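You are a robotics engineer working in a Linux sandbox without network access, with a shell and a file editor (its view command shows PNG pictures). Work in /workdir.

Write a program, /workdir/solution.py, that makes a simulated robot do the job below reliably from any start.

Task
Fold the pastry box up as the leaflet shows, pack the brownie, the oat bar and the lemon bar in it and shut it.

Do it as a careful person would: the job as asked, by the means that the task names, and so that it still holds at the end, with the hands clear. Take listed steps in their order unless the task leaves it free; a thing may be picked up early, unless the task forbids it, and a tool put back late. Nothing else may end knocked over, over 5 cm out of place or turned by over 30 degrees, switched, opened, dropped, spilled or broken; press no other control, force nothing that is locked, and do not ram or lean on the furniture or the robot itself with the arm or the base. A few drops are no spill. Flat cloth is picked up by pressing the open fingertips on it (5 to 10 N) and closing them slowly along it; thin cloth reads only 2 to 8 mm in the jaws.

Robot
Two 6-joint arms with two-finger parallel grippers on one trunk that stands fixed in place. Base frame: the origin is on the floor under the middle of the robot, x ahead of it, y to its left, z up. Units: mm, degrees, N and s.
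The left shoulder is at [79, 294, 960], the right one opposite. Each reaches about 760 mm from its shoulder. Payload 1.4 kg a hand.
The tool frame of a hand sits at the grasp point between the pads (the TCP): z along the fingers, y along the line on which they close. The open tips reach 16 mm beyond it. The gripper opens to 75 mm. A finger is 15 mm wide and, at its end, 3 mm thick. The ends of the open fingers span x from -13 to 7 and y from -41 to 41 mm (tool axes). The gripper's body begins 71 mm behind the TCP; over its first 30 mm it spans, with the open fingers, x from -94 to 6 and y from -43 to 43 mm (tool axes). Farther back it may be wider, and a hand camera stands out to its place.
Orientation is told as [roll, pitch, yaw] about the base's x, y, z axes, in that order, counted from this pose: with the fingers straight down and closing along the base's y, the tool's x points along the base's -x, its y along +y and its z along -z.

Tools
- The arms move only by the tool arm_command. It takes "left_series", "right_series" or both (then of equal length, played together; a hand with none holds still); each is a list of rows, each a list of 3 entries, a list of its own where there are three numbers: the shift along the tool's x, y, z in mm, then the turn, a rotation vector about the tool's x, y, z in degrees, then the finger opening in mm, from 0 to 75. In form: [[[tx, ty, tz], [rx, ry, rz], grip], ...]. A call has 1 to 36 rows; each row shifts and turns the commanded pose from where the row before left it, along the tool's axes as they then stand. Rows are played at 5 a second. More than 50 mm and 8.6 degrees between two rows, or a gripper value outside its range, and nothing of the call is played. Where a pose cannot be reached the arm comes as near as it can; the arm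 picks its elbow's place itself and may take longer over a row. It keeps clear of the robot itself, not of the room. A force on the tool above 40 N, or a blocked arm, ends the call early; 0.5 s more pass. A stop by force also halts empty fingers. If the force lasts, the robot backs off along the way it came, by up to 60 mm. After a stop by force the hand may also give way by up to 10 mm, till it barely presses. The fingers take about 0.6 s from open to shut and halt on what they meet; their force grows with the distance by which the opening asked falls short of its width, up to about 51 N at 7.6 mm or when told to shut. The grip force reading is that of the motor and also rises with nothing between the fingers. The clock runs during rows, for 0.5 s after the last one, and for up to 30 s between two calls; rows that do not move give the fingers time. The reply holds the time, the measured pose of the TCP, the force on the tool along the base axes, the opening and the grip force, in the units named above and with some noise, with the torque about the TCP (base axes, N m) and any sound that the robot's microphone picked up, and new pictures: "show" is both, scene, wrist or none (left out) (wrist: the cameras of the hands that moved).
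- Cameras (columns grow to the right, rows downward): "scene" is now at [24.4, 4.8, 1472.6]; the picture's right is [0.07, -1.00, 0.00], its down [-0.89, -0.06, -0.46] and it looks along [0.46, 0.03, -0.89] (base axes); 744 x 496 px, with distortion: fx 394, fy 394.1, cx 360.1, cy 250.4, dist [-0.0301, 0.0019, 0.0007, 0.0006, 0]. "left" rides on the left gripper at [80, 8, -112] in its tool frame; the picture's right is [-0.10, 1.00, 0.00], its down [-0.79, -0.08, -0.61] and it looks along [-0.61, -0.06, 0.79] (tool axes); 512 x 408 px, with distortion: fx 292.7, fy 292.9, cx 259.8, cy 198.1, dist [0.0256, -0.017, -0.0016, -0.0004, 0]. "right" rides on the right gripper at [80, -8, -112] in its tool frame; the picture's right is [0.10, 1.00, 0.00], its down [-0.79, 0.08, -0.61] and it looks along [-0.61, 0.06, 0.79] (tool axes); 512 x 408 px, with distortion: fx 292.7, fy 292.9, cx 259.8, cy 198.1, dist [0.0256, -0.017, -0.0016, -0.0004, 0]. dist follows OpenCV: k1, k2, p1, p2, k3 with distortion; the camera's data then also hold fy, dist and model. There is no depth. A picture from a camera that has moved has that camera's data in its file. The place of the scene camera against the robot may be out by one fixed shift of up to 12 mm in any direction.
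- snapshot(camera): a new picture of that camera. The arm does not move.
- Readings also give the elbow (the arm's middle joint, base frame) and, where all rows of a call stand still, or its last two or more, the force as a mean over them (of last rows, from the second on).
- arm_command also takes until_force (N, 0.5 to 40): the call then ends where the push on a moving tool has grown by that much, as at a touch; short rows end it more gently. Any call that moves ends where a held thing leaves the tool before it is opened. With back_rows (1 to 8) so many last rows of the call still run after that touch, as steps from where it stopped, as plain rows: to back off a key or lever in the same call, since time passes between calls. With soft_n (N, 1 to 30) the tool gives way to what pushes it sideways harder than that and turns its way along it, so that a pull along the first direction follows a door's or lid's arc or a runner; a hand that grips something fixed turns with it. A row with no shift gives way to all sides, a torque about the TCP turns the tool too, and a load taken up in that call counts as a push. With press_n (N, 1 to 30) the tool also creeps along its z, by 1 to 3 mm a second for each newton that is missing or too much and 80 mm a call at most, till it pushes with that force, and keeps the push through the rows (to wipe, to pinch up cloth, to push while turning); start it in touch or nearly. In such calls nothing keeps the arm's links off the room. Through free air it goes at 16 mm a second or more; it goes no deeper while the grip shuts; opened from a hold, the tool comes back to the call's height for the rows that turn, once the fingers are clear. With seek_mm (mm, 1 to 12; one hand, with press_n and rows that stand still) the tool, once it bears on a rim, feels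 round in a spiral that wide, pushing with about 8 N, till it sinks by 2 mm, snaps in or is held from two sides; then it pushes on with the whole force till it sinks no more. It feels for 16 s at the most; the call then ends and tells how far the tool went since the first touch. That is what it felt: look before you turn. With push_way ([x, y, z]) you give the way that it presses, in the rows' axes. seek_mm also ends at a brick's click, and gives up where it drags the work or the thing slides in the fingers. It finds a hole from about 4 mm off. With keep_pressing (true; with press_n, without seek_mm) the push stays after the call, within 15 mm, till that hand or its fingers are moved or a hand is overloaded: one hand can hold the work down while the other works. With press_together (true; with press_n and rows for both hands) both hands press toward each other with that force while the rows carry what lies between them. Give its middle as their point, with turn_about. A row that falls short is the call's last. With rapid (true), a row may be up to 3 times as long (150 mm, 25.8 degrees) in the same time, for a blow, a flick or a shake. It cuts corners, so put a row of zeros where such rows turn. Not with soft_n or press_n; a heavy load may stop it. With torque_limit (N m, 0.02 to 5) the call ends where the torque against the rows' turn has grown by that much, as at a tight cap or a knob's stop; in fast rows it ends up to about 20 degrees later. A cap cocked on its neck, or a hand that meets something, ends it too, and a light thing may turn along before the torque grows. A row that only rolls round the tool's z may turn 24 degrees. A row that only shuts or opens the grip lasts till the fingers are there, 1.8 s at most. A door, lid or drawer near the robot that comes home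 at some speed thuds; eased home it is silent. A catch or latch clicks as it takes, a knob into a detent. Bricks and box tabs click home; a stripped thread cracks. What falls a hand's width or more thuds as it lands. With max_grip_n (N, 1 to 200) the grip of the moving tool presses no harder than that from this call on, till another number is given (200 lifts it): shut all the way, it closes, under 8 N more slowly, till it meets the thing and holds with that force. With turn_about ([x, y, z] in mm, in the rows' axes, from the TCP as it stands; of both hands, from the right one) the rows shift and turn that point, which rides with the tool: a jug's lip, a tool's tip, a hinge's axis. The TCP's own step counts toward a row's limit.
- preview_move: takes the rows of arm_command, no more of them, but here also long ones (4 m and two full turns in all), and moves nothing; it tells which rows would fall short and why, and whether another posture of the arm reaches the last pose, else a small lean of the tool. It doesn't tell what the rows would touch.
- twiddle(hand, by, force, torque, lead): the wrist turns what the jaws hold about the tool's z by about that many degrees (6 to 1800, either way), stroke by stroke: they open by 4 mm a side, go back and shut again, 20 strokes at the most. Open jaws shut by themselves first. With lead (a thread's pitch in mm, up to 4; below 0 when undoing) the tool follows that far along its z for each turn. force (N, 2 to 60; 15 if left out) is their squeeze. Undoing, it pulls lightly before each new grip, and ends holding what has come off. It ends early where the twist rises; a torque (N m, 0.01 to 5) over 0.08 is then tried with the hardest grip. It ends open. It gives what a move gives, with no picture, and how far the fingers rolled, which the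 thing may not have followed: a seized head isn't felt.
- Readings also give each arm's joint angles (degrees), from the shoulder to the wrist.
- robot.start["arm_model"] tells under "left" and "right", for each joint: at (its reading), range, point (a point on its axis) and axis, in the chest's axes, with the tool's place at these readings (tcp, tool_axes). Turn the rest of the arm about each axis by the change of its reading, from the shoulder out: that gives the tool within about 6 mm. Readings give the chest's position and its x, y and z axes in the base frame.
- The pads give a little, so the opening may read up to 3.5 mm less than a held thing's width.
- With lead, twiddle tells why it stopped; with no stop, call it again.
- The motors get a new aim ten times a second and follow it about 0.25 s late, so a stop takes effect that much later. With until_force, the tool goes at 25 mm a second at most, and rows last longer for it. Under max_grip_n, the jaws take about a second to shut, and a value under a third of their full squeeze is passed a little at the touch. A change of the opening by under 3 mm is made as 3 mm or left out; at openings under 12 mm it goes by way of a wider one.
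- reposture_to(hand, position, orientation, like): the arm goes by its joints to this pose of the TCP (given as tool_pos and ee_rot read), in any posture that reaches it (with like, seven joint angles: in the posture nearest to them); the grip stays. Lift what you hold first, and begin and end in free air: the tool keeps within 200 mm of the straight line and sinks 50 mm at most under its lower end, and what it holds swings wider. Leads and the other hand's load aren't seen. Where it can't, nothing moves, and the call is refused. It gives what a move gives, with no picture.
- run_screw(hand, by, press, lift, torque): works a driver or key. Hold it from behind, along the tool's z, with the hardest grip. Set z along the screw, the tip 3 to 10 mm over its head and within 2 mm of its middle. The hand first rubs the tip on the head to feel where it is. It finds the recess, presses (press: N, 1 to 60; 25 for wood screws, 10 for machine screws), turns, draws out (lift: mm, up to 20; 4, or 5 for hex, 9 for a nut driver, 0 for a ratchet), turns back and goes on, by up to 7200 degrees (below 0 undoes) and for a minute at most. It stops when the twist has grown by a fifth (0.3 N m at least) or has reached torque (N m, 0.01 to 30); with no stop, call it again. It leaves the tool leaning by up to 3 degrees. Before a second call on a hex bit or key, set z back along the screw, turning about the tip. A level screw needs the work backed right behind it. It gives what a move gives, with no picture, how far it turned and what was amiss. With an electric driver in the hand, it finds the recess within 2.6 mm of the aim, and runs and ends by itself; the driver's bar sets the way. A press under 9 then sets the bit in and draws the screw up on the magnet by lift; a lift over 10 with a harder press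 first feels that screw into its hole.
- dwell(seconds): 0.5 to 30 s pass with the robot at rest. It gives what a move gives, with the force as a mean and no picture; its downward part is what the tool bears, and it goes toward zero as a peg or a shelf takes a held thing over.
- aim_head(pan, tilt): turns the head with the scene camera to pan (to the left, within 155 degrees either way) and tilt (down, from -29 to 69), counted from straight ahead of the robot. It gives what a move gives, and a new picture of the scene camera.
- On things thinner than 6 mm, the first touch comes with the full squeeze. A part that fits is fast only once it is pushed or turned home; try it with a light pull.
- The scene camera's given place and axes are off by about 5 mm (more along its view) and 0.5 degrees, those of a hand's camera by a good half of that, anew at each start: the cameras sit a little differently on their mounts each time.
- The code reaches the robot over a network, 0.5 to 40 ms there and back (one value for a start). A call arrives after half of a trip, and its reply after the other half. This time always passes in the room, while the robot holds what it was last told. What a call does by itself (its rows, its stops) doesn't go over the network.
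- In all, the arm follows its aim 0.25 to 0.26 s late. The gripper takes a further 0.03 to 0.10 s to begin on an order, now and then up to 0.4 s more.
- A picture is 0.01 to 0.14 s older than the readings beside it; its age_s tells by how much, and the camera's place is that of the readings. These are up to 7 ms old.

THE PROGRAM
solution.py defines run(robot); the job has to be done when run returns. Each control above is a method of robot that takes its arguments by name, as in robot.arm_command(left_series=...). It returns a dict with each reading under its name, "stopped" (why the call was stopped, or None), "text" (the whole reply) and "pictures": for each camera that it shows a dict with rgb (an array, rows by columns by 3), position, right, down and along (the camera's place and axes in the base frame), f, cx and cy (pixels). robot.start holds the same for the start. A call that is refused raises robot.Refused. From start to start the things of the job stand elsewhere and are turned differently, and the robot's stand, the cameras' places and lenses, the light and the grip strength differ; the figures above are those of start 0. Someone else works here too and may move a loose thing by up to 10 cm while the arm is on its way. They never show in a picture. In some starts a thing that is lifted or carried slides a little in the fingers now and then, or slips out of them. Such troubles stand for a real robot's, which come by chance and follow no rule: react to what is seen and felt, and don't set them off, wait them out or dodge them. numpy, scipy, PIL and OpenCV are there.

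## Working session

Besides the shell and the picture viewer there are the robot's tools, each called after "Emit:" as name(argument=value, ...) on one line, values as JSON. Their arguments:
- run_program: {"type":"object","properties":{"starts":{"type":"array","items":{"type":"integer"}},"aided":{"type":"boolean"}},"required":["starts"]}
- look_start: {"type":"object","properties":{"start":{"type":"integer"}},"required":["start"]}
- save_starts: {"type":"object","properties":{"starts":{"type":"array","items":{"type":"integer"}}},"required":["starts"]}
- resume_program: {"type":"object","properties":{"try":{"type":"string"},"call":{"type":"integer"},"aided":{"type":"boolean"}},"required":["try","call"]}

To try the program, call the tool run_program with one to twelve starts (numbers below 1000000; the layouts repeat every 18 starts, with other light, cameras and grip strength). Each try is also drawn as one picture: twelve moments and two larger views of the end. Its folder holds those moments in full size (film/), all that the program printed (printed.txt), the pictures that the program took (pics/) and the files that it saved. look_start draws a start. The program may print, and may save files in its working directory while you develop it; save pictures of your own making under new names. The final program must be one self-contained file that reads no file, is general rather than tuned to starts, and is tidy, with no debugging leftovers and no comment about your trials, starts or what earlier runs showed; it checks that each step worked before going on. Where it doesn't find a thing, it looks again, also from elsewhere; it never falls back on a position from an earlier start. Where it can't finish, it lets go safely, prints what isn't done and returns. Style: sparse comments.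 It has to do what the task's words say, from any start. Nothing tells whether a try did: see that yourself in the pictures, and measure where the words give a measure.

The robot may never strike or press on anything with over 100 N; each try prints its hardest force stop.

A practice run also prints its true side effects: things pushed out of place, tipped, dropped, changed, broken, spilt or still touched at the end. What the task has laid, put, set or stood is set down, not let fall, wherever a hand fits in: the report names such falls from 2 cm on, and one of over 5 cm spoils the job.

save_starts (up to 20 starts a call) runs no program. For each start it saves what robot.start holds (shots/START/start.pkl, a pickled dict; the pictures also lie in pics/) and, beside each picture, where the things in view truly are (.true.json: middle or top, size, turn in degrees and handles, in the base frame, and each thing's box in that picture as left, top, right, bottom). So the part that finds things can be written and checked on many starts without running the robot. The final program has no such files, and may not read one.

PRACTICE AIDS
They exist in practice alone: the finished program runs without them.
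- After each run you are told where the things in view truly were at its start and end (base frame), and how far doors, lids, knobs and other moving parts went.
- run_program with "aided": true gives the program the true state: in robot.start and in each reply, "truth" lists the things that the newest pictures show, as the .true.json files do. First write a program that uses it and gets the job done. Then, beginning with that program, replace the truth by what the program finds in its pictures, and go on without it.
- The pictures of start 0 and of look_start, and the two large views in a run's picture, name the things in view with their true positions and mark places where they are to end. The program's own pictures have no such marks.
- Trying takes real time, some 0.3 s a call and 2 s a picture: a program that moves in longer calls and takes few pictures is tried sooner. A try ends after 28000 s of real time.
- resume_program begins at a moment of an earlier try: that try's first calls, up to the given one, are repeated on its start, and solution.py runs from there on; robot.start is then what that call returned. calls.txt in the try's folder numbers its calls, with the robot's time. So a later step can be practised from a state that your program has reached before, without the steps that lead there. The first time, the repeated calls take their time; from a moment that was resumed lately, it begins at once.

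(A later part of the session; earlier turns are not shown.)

```bash
cd /workdir && cat old/w.py; ls old ck runs | head -150; cat off.py mont.py
```

```text
from dev import *
from phys import tbox,now
import re
GIVE=vec(0.3,0.19,0.24,3.0,3.3,4.0)
def leaning(side,T,force,point=TIP):
    q=joints_for(side,T)
    if q is None: return T
    p=apply(T,point)
    lever=np.array([apply(skeleton(side,q+d)[0],point)-p for d in np.eye(6)*0.01])/math.radians(0.01)/1000
    return skeleton(side,q+GIVE*(lever@force))[0]
def chest_gap(S):
    d=np.c_[np.maximum(S[:,0]-169,0),np.maximum(abs(S[:,1])-380,0),np.maximum(np.maximum(800-S[:,2],S[:,2]-860),0)]
    return float((np.linalg.norm(d,axis=1)-S[:,3]).min())
BASE={k:np.eye(4) for k in SIDE}
JOINT_LO[2]=30
def room(side,T): return slack(side,BASE[side]@T)
def margin(side,T,w=60):
    T=BASE[side]@T; s=slack(side,T)
    if s<0: return s-50
    return min(3*(s-2),chest_gap(arm_spheres(side,T,w)[:-2]))
def eased(side,T):
    p=apply(T,TIP); a=np.cross(unit((p-(60,300*SIDE[side],0))*(1,1,0)),Z)
    for t in range(0,45,2):
        U=about(p,a,t)@T
        if room(side,U)>3: return U
    return T
def play(self,paths,grips=None,**options):
    count=max(len(p) for p in paths.values()); rows={}
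    for side,path in paths.items():
        hand=self.hands[side]; grip=(grips or {}).get(side,hand.grip); grip=list(grip) if np.ndim(grip) else [grip]
        rows[side]=[(T,hand.as_read(T),float(np.clip(grip[min(i,len(grip)-1)],0,75))) for i,T in enumerate(path+path[-1:]*(count-len(path)))]
    worst=999
    for i in list(range(0,count,3))+[count-1]:
        S=[arm_spheres(s,rows[s][i][0] if s in paths else self.aim[s],self.hands[s].grip) for s in SIDE]
        if S[0] is not None and S[1] is not None: worst=min(worst,gap(*S))
    if worst<15: print('   GAP',round(worst))
    if worst<-3: raise Failed('arms collide')
    done=0
    while done<count:
        series={s+'_series':[] for s in paths}; source=[]; last={s:self.hands[s].command for s in paths}
        for i in range(done,count):
            parts=max(steps_between(last[s],rows[s][i][1],49,8.5) for s in paths)
            if len(source)+parts>36 and source: break
            for s in paths:
                d=blend(np.eye(4),inv(last[s])@rows[s][i][1],1); steps=[blend(np.eye(4),d,k/parts) for k in range(parts+1)]
                for a,b in zip(steps,steps[1:]):
                    e=inv(a)@b; series[s+'_series'].append([e[:3,3].tolist(),rotvec(e[:3,:3]).tolist(),rows[s][i][2]])
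                last[s]=rows[s][i][1]
            source+=[i]*parts
        self.reading=self.robot.arm_command(**series,**options); why=self.reading['stopped']; i=source[-1]
        if why:
            m=re.search(r'row (\d+)',why); i=source[min(int(m.group(1)),len(source))-1] if m else i
        for s in paths:
            self.aim[s],self.hands[s].command,self.hands[s].grip=rows[s][i]
            if why: self.hands[s].command,self.aim[s]=read_pose(self.reading,s),self.pose(s)
        for s in SIDE:
            if why and s not in paths:
                h=self.hands[s]; h.command=read_pose(self.reading,s); paths=dict(paths,**{s:[]}); rows[s]=[(self.aim[s],h.as_read(self.aim[s]),h.grip)]*(count+2)
        if why and 'left the tool' not in why:
            if 'until_force' in options: return False
            raise Failed(why)
        done=min(i+1,count-1) if why else i+1
    return True
Rig.play=play
def resync(rig,side):
    h=rig.hands[side]; d=inv(h.command)@read_pose(rig.reading,side)
    if np.linalg.norm(d[:3,3])>4 or np.linalg.norm(rotvec(d[:3,:3]))>1.5:
        print('   RESYNC',side,d[:3,3],rotvec(d[:3,:3]))
        rig.reading=rig.robot.reposture_to(hand=side,position=h.command[:3,3].tolist(),orientation=Rotation.from_matrix(h.command[:3,:3]@DOWN).as_euler('xyz',degrees=True).tolist(),like=rig.reading[side+'_joint angles'])
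def park_at(side): return tip_at((260,300*SIDE[side],980),attitude(0))
class Crease:
    def __init__(s,name,h,u,reach,span):
        s.name,s.h0,s.u,s.reach,s.span=name,vec(*h,1.5),vec(*u,0),reach,span; s.a=np.cross(s.u,Z); s.put(0,1)
    def put(s,along,flip):
        s.h=s.h0+along*s.a; s.flip=flip; s.R=attitude(math.degrees(math.atan2(s.u[1],s.u[0]))+90*flip); s.out=np.sign(s.R[:,1]@s.u); return s
    def at(s,angle,r,n=0): return s.h+rot(s.a,angle)@(r*s.u+n*Z)
    def jaws(s,inner,lean,w,skew=0):
        S=rot(s.a,lean); return tip_at(inner+S@s.u*w/2,S@s.R@rot(Y,skew))
    def inner(s,w): return TIP-s.out*Y*(w/2+1.5)
CR={c.name:c for c in [Crease('right side',(91.3,0),(1,0),55.3,60),Crease('left side',(-91.3,0),(-1,0),55.3,60),
    Crease('inner wall',(0,-158.5),(0,-1),53.5,20),Crease('right lid wing',(86.8,260),(1,0),47.4,35),Crease('left lid wing',(-86.8,260),(-1,0),47.4,35),
    Crease('lid flap',(0,334),(0,1),47.6,50)]}
class Job:
    log=False
    def __init__(s,rig):
        s.rig=rig; s.safe=95; s.busy=set()
        for k in SIDE: BASE[k]=inv(rig.hands[k].base)
    def see(s,tag=''):
        s.box=tbox(s.rig,tag); return s.box
    def ang(s,side,*names):
        s.rig.look(side); r=s.rig.robot
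        if any(n not in r.fresh for n in names): s.rig.look('scene')
        v=[round(r.truth[n]['now'],1) for n in names]; return v[0] if len(v)==1 else v
    def opening(s,side): return s.rig.reading[side+'_opening']
    def squeeze_force(s,side): return s.rig.reading[side+'_gripper_force']
    def force(s,side): return s.box[:3,:3].T@s.rig.reading[side+'_ft_force']
    def where(s,side): return inv(s.box)@s.rig.pose(side)
    def world(s,side,T,force=None,point=TIP):
        return s.box@T if force is None else leaning(side,s.box@T,s.box[:3,:3]@force,point)
    def go(s,side,poses,grip=None,force=None,point=TIP,**o):
        forces=force if np.ndim(force)==2 else [force]*len(poses)
        try: return s.rig.play({side:[s.world(side,T,f,point) for T,f in zip(poses,forces)]},None if grip is None else {side:grip},**o)
        finally:
            if s.log and OTHER[side] in s.busy: print('     H',s.rig.robot.n,s.force(OTHER[side]),apply(s.where(OTHER[side]),toe),'A',s.force(side),(s.where(side)-poses[-1])[:3,3])
    def rise(s,side,back=0):
        rig=s.rig
        if back: rig.play({side:[eased(side,T) for T in rig.line(side,rig.aim[side]@frame((0,0,-back)),step=15)]})
        up=TABLE+s.safe-apply(rig.aim[side],TIP)[2]
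        if up>0: rig.play({side:[eased(side,T) for T in rig.line(side,shifted(rig.aim[side],up*Z),step=20)]})
    def fly(s,side,T,grip=None):
        o=OTHER[side]
        if o not in s.busy and np.linalg.norm((s.rig.aim[o]-park_at(o))[:3,3])>20: s.park(o)
        rig=s.rig; T=s.box@T; up=max(TABLE+s.safe-apply(T,TIP)[2],0); s.rise(side)
        over=eased(side,shifted(T,up*Z)); rig.play({side:[eased(side,U) for U in rig.swing(side,over,TABLE+s.safe)]+[over]*2},None if grip is None else {side:grip}); resync(rig,side)
        rig.play({side:[eased(side,shifted(T,z*Z)) for z in list(np.arange(up,20,-15))[1:]+[z for z in (20,12,7,3) if z<up]]+[T]})
    def park(s,side):
        s.rise(side); s.rig.play({side:s.rig.swing(side,park_at(side),TABLE+s.safe)}); resync(s.rig,side)
    def choose(s,c,fold):
        best=[]
        for side in SIDE:
            for flip in (1,-1):
                for along in np.linspace(-c.span,c.span,5):
                    c.put(along,flip); w=c.reach+8
                    m0=min(margin(side,s.box@c.jaws(c.at(0,0),0,x),x) for x in (3,w))
                    if m0<0: continue
                    if fold:
                        for g in (0,-12,12,-24,24,-36,36):
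                            m=min([m0]+[margin(side,s.box@c.jaws(c.at(90+l,15),l,3,g),3) for l in (0,30,62)])
                            best.append((min(m,25)-abs(along)/20-abs(g)/4,side,along,flip,g,m))
                    else:
                        lean=max([0]+[l for l in (23,31,39,47,55,59) if min(margin(side,s.box@c.jaws(c.at(0,0),k,w-8)) for k in (l/2,l))>8])
                        best.append((min(m0,25)-abs(along)/20+lean,side,along,flip,lean,m0))
        _,side,along,flip,g,m=max(best); c.put(along,flip); print('  choose',c.name,side,along,flip,g,round(m))
        if m<0: raise Failed('no way')
        return side,g
    def angle(s,side,c):
        return round(sum(s.ang(side,'inner wall','wall top')),1) if c.name=='inner wall' else s.ang(side,c.name)
    def pinch(s,side,c,A0,top,G=14,P=22,at=1.0,rate=0.25,hold=4):
        w=c.reach*cosd(A0)-at
        def pose(th,w=w): return c.jaws(c.at(th,at,1.5),th-math.degrees(2.7/w),w)
        s.fly(side,shifted(pose(0,w+7),3*Z),w+7)
        print('  pinch',c.name,'err',(s.where(side)-shifted(pose(0,w+7),3*Z))[:3,3],end=' ')
        s.go(side,[shifted(pose(0,w+7),1.5*Z)]+[pose(0,w+7)]*7,force=[-P*Z*min(1,k/5) for k in range(8)])
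        s.go(side,[pose(0,w+4)]+[pose(0)]*5,w-7,force=-P*Z,max_grip_n=G); th=0
        print('from %.1f w %.1f o %.1f g %.0f F'%(A0,w,s.opening(side),s.squeeze_force(side)),s.force(side),end=' ')
        while th<top and s.squeeze_force(side)>2.5:
            nx=min(top,th+(7 if th==0 else 4)); fs=np.arange(th,nx+0.01,1 if th==0 else rate)[1:]
            s.rig.play({side:[s.world(side,pose(f),-P*Z,TIP+(c.inner(w)-TIP)*min(1,f/3)) for f in fs]}); th=nx
            if th%8==7 or s.squeeze_force(side)<2.5: print('%d:%.1f/%.0f'%(th,s.opening(side),s.squeeze_force(side)),end=' ')
        if s.squeeze_force(side)>2.5:
            s.rig.robot.dwell(seconds=hold); print('top',s.angle(side,c),s.force(side),end=' ')
            back=np.arange(th,th*0.45,-3); s.go(side,[pose(f) for f in back],force=-P*Z,point=c.inner(w)); th=back[-1]
        s.go(side,[pose(th),shifted(pose(th),3*Z)]); s.rig.set_grip(side,w+10); s.rise(side,35)
        A=s.angle(side,c); print('set',A); return A
    def lift(s,c,want=27,A=0):
        for k in range(6):
            s.see(); side,lean=s.choose(c,False)
            A=s.pinch(side,c,A,min(lean,67-round(A)),rate=0.25 if A<10 else 0.5)
            if A>=want: return A
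        raise Failed('lift')
    def squeeze(s,side,c,A0,P=12):
        w=min(71,c.reach*cosd(A0)+9); base=c.at(0,-1.5,1.5)
        s.fly(side,shifted(c.jaws(base,0,w),3*Z),w+3)
        s.go(side,[c.jaws(base,0,w)]*4,force=[-P*Z*k/3 for k in range(4)],point=c.inner(w))
        ws=list(np.linspace(w,3,int(w/3.2)))
        s.rig.play({side:[s.world(side,c.jaws(base,0,x),-P*Z,c.inner(x)) for x in ws+[3,3]]},{side:ws},max_grip_n=30)
        print('  squeeze',c.name,s.ang(side,c.name),'o',s.opening(side),end=' ')
    def fold(s,c,A0,top=152,hold=8,rho=15):
        s.see(); side,g=s.choose(c,True); s.squeeze(side,c,A0)
        s.go(side,[c.jaws(c.at(90,r,3),0,6) for r in (3,8,rho)]+[c.jaws(c.at(90,rho,3),0,6,g*k/6) for k in range(7)],6)
        face=lambda th: c.jaws(c.at(th,rho,1.5),th-90,3,g)
        s.go(side,[face(90)]*4,0,max_grip_n=200)
        ths=np.linspace(90,top,16); s.go(side,[face(t) for t in ths],force=[-Z*(1+(t-90)/20) for t in ths]); s.rig.robot.dwell(seconds=hold)
        print('top',s.ang(side,c.name),'hand',math.degrees(math.acos(-s.where(side)[2,2])).__round__(1),end=' ')
        s.go(side,[face(t) for t in np.linspace(top,88,12)]); s.rig.set_grip(side,30); s.rise(side)
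        A=s.ang(side,c.name); print('set',A); return A
    def spot(s,side,p,pitch=0,dyaw=0):
        P=apply(s.box,vec(p[0],p[1],3)); return inv(s.box)@tip_at(P,attitude(heading(side,P)+dyaw,pitch),toe if pitch else TIP)
    def slide(s,target,spots,N=8):
        T={side:s.spot(side,p) for side,p in spots.items()}
        for side in T:
            s.fly(side,shifted(T[side],3*Z),0); s.busy.add(side); s.go(side,[T[side]]*4,force=[-N*Z*k/3 for k in range(4)])
        n=max(4,int(max(np.linalg.norm(((target-s.box)@T[k])[:3,3]) for k in T)/3)); paths={}
        for side in T:
            way=unit(((target-s.box)@T[side])[:3,3]); home=s.box@T[side]
            paths[side]=[leaning(side,frame((blend(s.box,target,k/n)@T[side])[:3,3],home[:3,:3]),-N*Z+0.5*N*way) for k in range(n+1)]
            paths[side]+=[frame((target@T[side])[:3,3]+z*Z,home[:3,:3]) for z in (0,5)]
        s.rig.play(paths)
        s.busy.clear()
        for side in T: s.park(side)

    # ---- two hands
    def holder(s,side,others,spots):
        best=None
        for p in spots:
            for pitch,dy in ((0,0),(0,50),(0,-50),(15,0),(30,0),(42,0)):
                T=s.spot(side,p,pitch,dy); W=s.box@T; m=margin(side,W,0)
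                if m<5: continue
                S=arm_spheres(side,BASE[side]@W,0); S[:,:3]=apply(inv(BASE[side]),S[:,:3])
                g=min(gap(S,o) for o in others); wall=gap(hand_spheres(T,0),s.walls)
                score=min(g-35,m,3*wall,20)-np.hypot(*p)/25-pitch/20
                if best is None or score>best[0]: best=score,T,(p,pitch,dy,round(g),round(m),round(wall))
        return best
    def press(s,side,T,N=20):
        s.fly(side,shifted(T,3*Z),0); s.go(side,[T]*7,force=[-N*Z*min(1,k/5) for k in range(7)],point=toe); s.held=T; s.busy.add(side)
        print('  press',side,s.force(side),end=' ')
    def unpress(s,side):
        s.go(side,[s.held,shifted(s.held,3*Z)]); s.busy.discard(side); s.park(side)
    def spheres(s,side,T,w):
        S=arm_spheres(side,BASE[side]@s.box@T,w); S[:,:3]=apply(inv(BASE[side]),S[:,:3]); return S
    def pair(s,variants,spots):
        found=[]
        for key,side,path,ws,cost in variants:
            pick=np.linspace(0,len(path)-1,5).astype(int)
            m=min(margin(side,s.box@path[i],ws[i]) for i in pick)
            if m>3: found.append((min(m,20)-cost,key,side,[s.spheres(side,path[i],ws[i]) for i in pick[::2]]))
        found.sort(key=lambda f:-f[0]); best=None
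        for side in SIDE:
            for score,key,_,S in [f for f in found if f[2]==side][:4]:
                h=s.holder(OTHER[side],S,spots)
                if h and (best is None or score+2*h[0]>best[0]): best=score+2*h[0],key,side,h
        print('  pair',best[1],best[2],round(best[0]),best[3][2]); return best[1],best[2],best[3][1]
    def ear_pose(s,sx,sy,flip,sig,al,r=34,depth=14,pitch=0):
        u=vec(sx*cosd(sig),0,sind(sig)); n=vec(-sx*sind(sig),0,cosd(sig)); d=sy*Y*cosd(al)+n*sind(al)
        x=flip*d; R=np.array([x,np.cross(-u,x),-u]).T@rot(Y,pitch)
        return tip_at(vec(sx*91.3,sy*93.5,1.5)+u*(53.3-depth)+d*r,R)
    def ear(s,sx,sy,top=142,lean=83):
        lr='right' if sx>0 else 'left'; name=lr+(' back ear' if sy>0 else ' front ear'); s.see()
        sig,a0=now(s.rig,lr+' side'),now(s.rig,name)
        als=np.linspace(a0,top,int((top-a0)/6)+2)
        def path(flip,pitch): return [s.ear_pose(sx,sy,flip,np.interp(a,(a0,a0+20),(sig,min(sig,lean))),a,pitch=pitch) for a in als]
        variants=[((flip,pitch),side,path(flip,pitch),[3]*len(als),abs(pitch)/4) for side in SIDE for flip in (1,-1) for pitch in (0,15,-15)]
        spots=[(x,y) for x in (-50,0,50) for y in (-125,-70,-20,30,80,125,180,240)]
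        key,side,H=s.pair(variants,spots); s.press(OTHER[side],H); P=path(*key)
        s.fly(side,P[0],30); s.go(side,[P[0]]*4,0,max_grip_n=200); print(name,s.ang(side,name,lr+' side'),'o',s.opening(side),end=' ')
        n=len(P)*6//10
        s.go(side,P[:n]); print(s.ang(side,name,lr+' side'),round(als[n-1]),'err',(s.where(side)-P[n-1])[:3,3],end=' ')
        s.go(side,P[n:]); s.rig.robot.dwell(seconds=8); print('top',s.ang(side,name,lr+' side'),'err',(s.where(side)-P[-1])[:3,3],'o',s.opening(side),s.force(side),end=' ')
        s.go(side,[p for p,a in zip(P,als) if a>80][::-1]); s.rig.set_grip(side,24); s.rise(side); print('set',s.ang(side,name,lr+' side'))
        s.park(side); s.unpress(OTHER[side])
    def chain(s,c,th,phi,r,n=0):
        d=lambda t: rot(c.a,t)@c.u
        return vec(c.h[0],-96.7,1.5)+55.3*d(th)+6.5*d((th+phi)/2)+r*d(phi)+n*d(phi+90)
    def front_paths(s,c,tilt=-25,rho=(26,34,42)):
        lift=[c.jaws(s.chain(c,t,90,35,1.5),0,3) for t in np.arange(0,90.1,4.5)]
        key=np.array([(-190,78,0,45),(-100,88,0,45),(-80,86,-12,58),(-66,78,-25,58),(-60,66,-25,48),(-59,56,-20,42.5),(-59,42,-8,40),(-59,25,0,39.5),(-59,9,0,39.5)],float)
        rows=np.vstack([np.linspace(a,b,n,endpoint=False) for a,b,n in zip(key,key[1:],(11,5,5,4,4,5,5,4))]+[key[-1:]])
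        return lift,[c.jaws(vec(c.h[0],y,z),l,w) for y,z,l,w in rows],list(rows[:,3])
    def front(s):
        c=CR['inner wall']; s.see(); variants=[]; N=('front wall','wall top','inner wall')
        for flip in (1,-1):
            for along in (0,):
                lift,sweep,ws=s.front_paths(c.put(along,flip))
                path=[c.jaws(c.at(0,0),0,50),lift[-1],sweep[0],sweep[25],sweep[-1]]
                variants+=[((along,flip),side,path,[50,3,60,50,10],abs(along)/10) for side in SIDE]
        key,side,H=s.pair(variants,[(x,y) for x in (-45,0,45) for y in (20,40,60)]); c.put(*key); s.press(OTHER[side],H)
        lift,sweep,ws=s.front_paths(c)
        s.squeeze(side,c,now(s.rig,'inner wall')); s.go(side,[c.jaws(c.at(0,-1.5,1.5),0,3)]*4,0,max_grip_n=200); print(s.ang(side,*N),s.opening(side))
        s.go(side,[c.jaws(c.at(90,r,3),0,6) for r in (3,8,15,25,35)],6); s.go(side,[lift[0]]*4,0,max_grip_n=200)
        push=lambda ths,F=4: np.array([F*(Y*sind(t)+Z*cosd(t))*min(1,t/20) for t in ths])
        s.go(side,lift,force=push(np.arange(0,90.1,4.5),2.5)); print('90:',s.ang(side,*N),'err',(s.where(side)-lift[-1])[:3,3])
        deep=lambda th,lean,r=1.5: c.jaws(s.chain(c,th,th,-6.5)+rot(c.a,lean)@(r*Z+1.5*Y),lean,3)
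        s.go(side,[deep(90,0,r) for r in (41,41,41,30,20,10,4,1.5,1.5)],7,force=2*Y); s.go(side,[deep(90,0)]*4,0,force=2*Y)
        print('deep',s.ang(side,*N),'err',(s.where(side)-deep(90,0))[:3,3],s.opening(side))
        down=[deep(t,(90-t)/5) for t in np.arange(90,4,-5)]
        s.go(side,down[:9],force=-2*Y); print('half',s.ang(side,*N),s.opening(side))
        s.go(side,down[9:],force=-4*Z); s.rig.robot.dwell(seconds=5); print('down',s.ang(side,*N),'err',(s.where(side)-down[-1])[:3,3],s.opening(side))
        up=[deep(t,17) for t in np.arange(5,91,5)]
        s.go(side,up,force=push(np.arange(5,91,5),2.5)); s.rig.robot.dwell(seconds=4); print('up',s.ang(side,*N),'err',(s.where(side)-up[-1])[:3,3],s.opening(side))
        s.go(side,[deep(t,(t-50)*0.4) for t in np.arange(90,49,-5)]); s.rig.set_grip(side,50); s.safe=140; s.rise(side); print('set',s.ang(side,*N)); saveJ('fw2',s); print(side,key)
        s.sweep(side,c)
    def sweep(s,side,c):
        N=('front wall','wall top','inner wall'); lift,sweep,ws=s.front_paths(c); s.safe=140
        s.fly(side,sweep[0],ws[0]); last=0
        fs=np.array([-Z*np.interp(i,(21,30,38,43),(0,6,8,3)) for i in range(len(sweep))])
        for n in (17,22,26,30,35,40,len(sweep)):
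            s.go(side,sweep[last:n],ws[last:n],force=fs[last:n]); last=n
            print('  ',n,s.ang(side,*N),'err',(s.where(side)-sweep[n-1])[:3,3],'o',s.opening(side),round(ws[n-1],1),'g',s.squeeze_force(side),s.force(side))
        for w0,w1 in ((39.5,28),(28,18),(18,10),(10,3)):
            w=np.linspace(w0,w1,5); P=[c.jaws(vec(c.h[0],-98.4+max(x,9.5),9),0,max(x,9.5)) for x in w]; s.go(side,P,list(w))
            print('  ',w1,s.ang(side,*N),'err',(s.where(side)-P[-1])[:3,3],'o',s.opening(side),'g',s.squeeze_force(side),s.force(side))
        saveJ('closed2',s)
        s.rig.set_grip(side,24); print('  open',s.ang(side,*N)); s.safe=95; s.park(side); s.unpress(OTHER[side])
    walls=np.array([(x,y,z,2) for x in (-92,92) for y in range(-150,151,15) for z in (25,55)]+[(x,-205,32,2) for x in range(-85,86,17)]+[(x,y,55,2) for x in (-75,-60,-45,-33,33,45,60,75) for y in (-94,94)],float)
def saveJ(name,J): save(name,J.rig,J.box,{k:v for k,v in J.__dict__.items() if k in ('busy','held','safe')})
def loadJ(name,robot):
    rig,box,*d=load(name,robot); J=Job(rig); J.box=box; J.__dict__.update(*d); return J
def tilted(t): return about(vec(0,-98.2,0),X,t)
def wall_grip(flip=1,along=0,z=25,g=0): return CR['inner wall'].put(0,flip).jaws(vec(along,-88.7,z),0,9.5,g)
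def flap_grip(th,flip,along=0,g=0,rho=15):
    c=CR['lid flap'].put(along,flip); return c.jaws(c.at(th,rho,1.5),th-90,3,g)
def go2(J,paths,grips=None,forces={},**o):
    n=max(len(p) for p in paths.values())
    return J.rig.play({k:[J.world(k,T,forces[k][i] if k in forces else None) for i,T in enumerate(p)] for k,p in paths.items()},grips,**o)
def wing_grip(A,sx,al,r=32,depth=20,skew=0):
    name='far wing' if sx>0 else 'near wing'
    R=np.array([-sx*X,np.cross(-Y,-sx*X),-Y]).T@rot(Y,skew)
    return folded(dict(A,**{name:al}),name)@tip_at(vec(sx*(86.8+r),328.4-0.39*r-depth,1.5),R)
def pusher(b,l,lean,r=150,off=0,g=0,flip=-1):
    c=CR['lid flap'].put(0,flip); return c.jaws(apply(folded(dict(back=b,lid=l),'lid'),(0,151.9+r,-off)),-lean,0,g)
def keys(K,ns):
    K=np.array(K,float); return np.vstack([np.linspace(a,b,n,endpoint=False) for a,b,n in zip(K,K[1:],ns)]+[K[-1:]])
def adopt(J,robot,n):
    J.rig.reading=robot.start; J.rig.robot.n=n
    for k,h in J.rig.hands.items(): h.command=read_pose(robot.start,k); J.rig.aim[k]=J.rig.pose(k)
ck:

old:
ana1.py
ana2.py
ana3.py
ba.pkl
ba.py
blank.py
cam.py
ck
core.py
dev.py
dry.py
fitarm.py
handview.py
kin.py
kin2.py
lib0.py
ops.py
ortho_all.py
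phys.py
src
sv.py
t.py
w.py

runs:
002_start7
003_start7
004_start0
005_start15
006_start15
007_start15
008_start15
009_start15
010_start15
011_start15
012_start17
013_start17
013_start3
014_start17
015_start17
016_start17
017_start17
018_start17
019_start17
020_start17
021_start17
022_start17
023_start17
024_start17
025_start17
026_start17
027_start17
028_start17
029_start17
030_start17
031_start17
032_start17
033_start17
034_start17
035_start17
036_start17
037_start17
038_start15
039_start15
040_start15
041_start15
042_start15
043_start15
044_start15
045_start15
046_start15
047_start15
048_start15
049_start15
050_start15
051_start15
052_start15
053_start15
054_start15
055_start15
056_start15
057_start15
058_start15
059_start15
060_start15
061_start15
062_start15
063_start15
064_start15
065_start15
066_start15
067_start15
068_start15
069_start15
070_start15
071_start15
072_start19
072_start20
072_start24
073_start15
074_start20
075_start15
# offline helpers
import sys,pickle,json,glob,time
from core import *
np.set_printoptions(precision=1,suppress=True,linewidth=170)
def arms_of(r): return [arm_spheres(s,np.delete(np.array(r[s+'_joint angles'],float),2),r[s+'_opening']) for s in SIDE]
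def shot(s):
    if s<18:
        st=pickle.load(open(f'shots/{s}/start.pkl','rb')); pics=[st['pictures']['scene']]; r=st; tr=json.load(open(f'shots/{s}/pics/000_scene.true.json'))['things']
    else:
        d=pickle.load(open(sorted(glob.glob(f'runs/*_start{s}/survey.pkl'))[-1],'rb')); pics=[p for p,t in d['views']]; r=d['reading']; tr=[x for p,t in d['views'] for x in t]
    vs=[View(p) for p in pics]
    for v in vs: v.arms=arms_of(r)
    return vs,{x['name']:x for x in tr}
def up_img(a): return np.ascontiguousarray(np.swapaxes(a,0,1)[::-1,::-1])
def px(plan,P): 
    u=(np.asarray(P)[...,:2]-plan.points[0,0,:2])/plan.CELL; h,w=plan.seen.shape; return np.round(vec(h-1-u[...,1],w-1-u[...,0])).astype(np.int32)
def tile(ims,cols,name='v/a.png'):
    ims=list(ims)+[np.zeros_like(ims[0])]*(-len(ims)%cols); cv2.imwrite(name,np.vstack([np.hstack(ims[i:i+cols]) for i in range(0,len(ims),cols)]))
import sys,cv2,numpy as np
# usage: mont.py out cols scale files...   (hand pictures are turned upright with prefix r:)
out,cols,sc=sys.argv[1],int(sys.argv[2]),float(sys.argv[3]); ims=[]
for f in sys.argv[4:]:
    r=f.startswith('r:'); f=f[2:] if r else f
    im=cv2.imread(f)
    if r: im=im[::-1,::-1].copy()
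    im=cv2.resize(im,None,fx=sc,fy=sc,interpolation=cv2.INTER_CUBIC if sc>1 else cv2.INTER_AREA)
    cv2.putText(im,f.split('/')[-1][:-4],(4,14),0,0.45,(0,255,255),1); ims.append(im)
H=max(i.shape[0] for i in ims);W=max(i.shape[1] for i in ims);n=-(-len(ims)//cols)
M=np.zeros((H*n,W*cols,3),np.uint8)
for k,i in enumerate(ims): M[k//cols*H:k//cols*H+i.shape[0],k%cols*W:k%cols*W+i.shape[1]]=i
cv2.imwrite(out,M)
```

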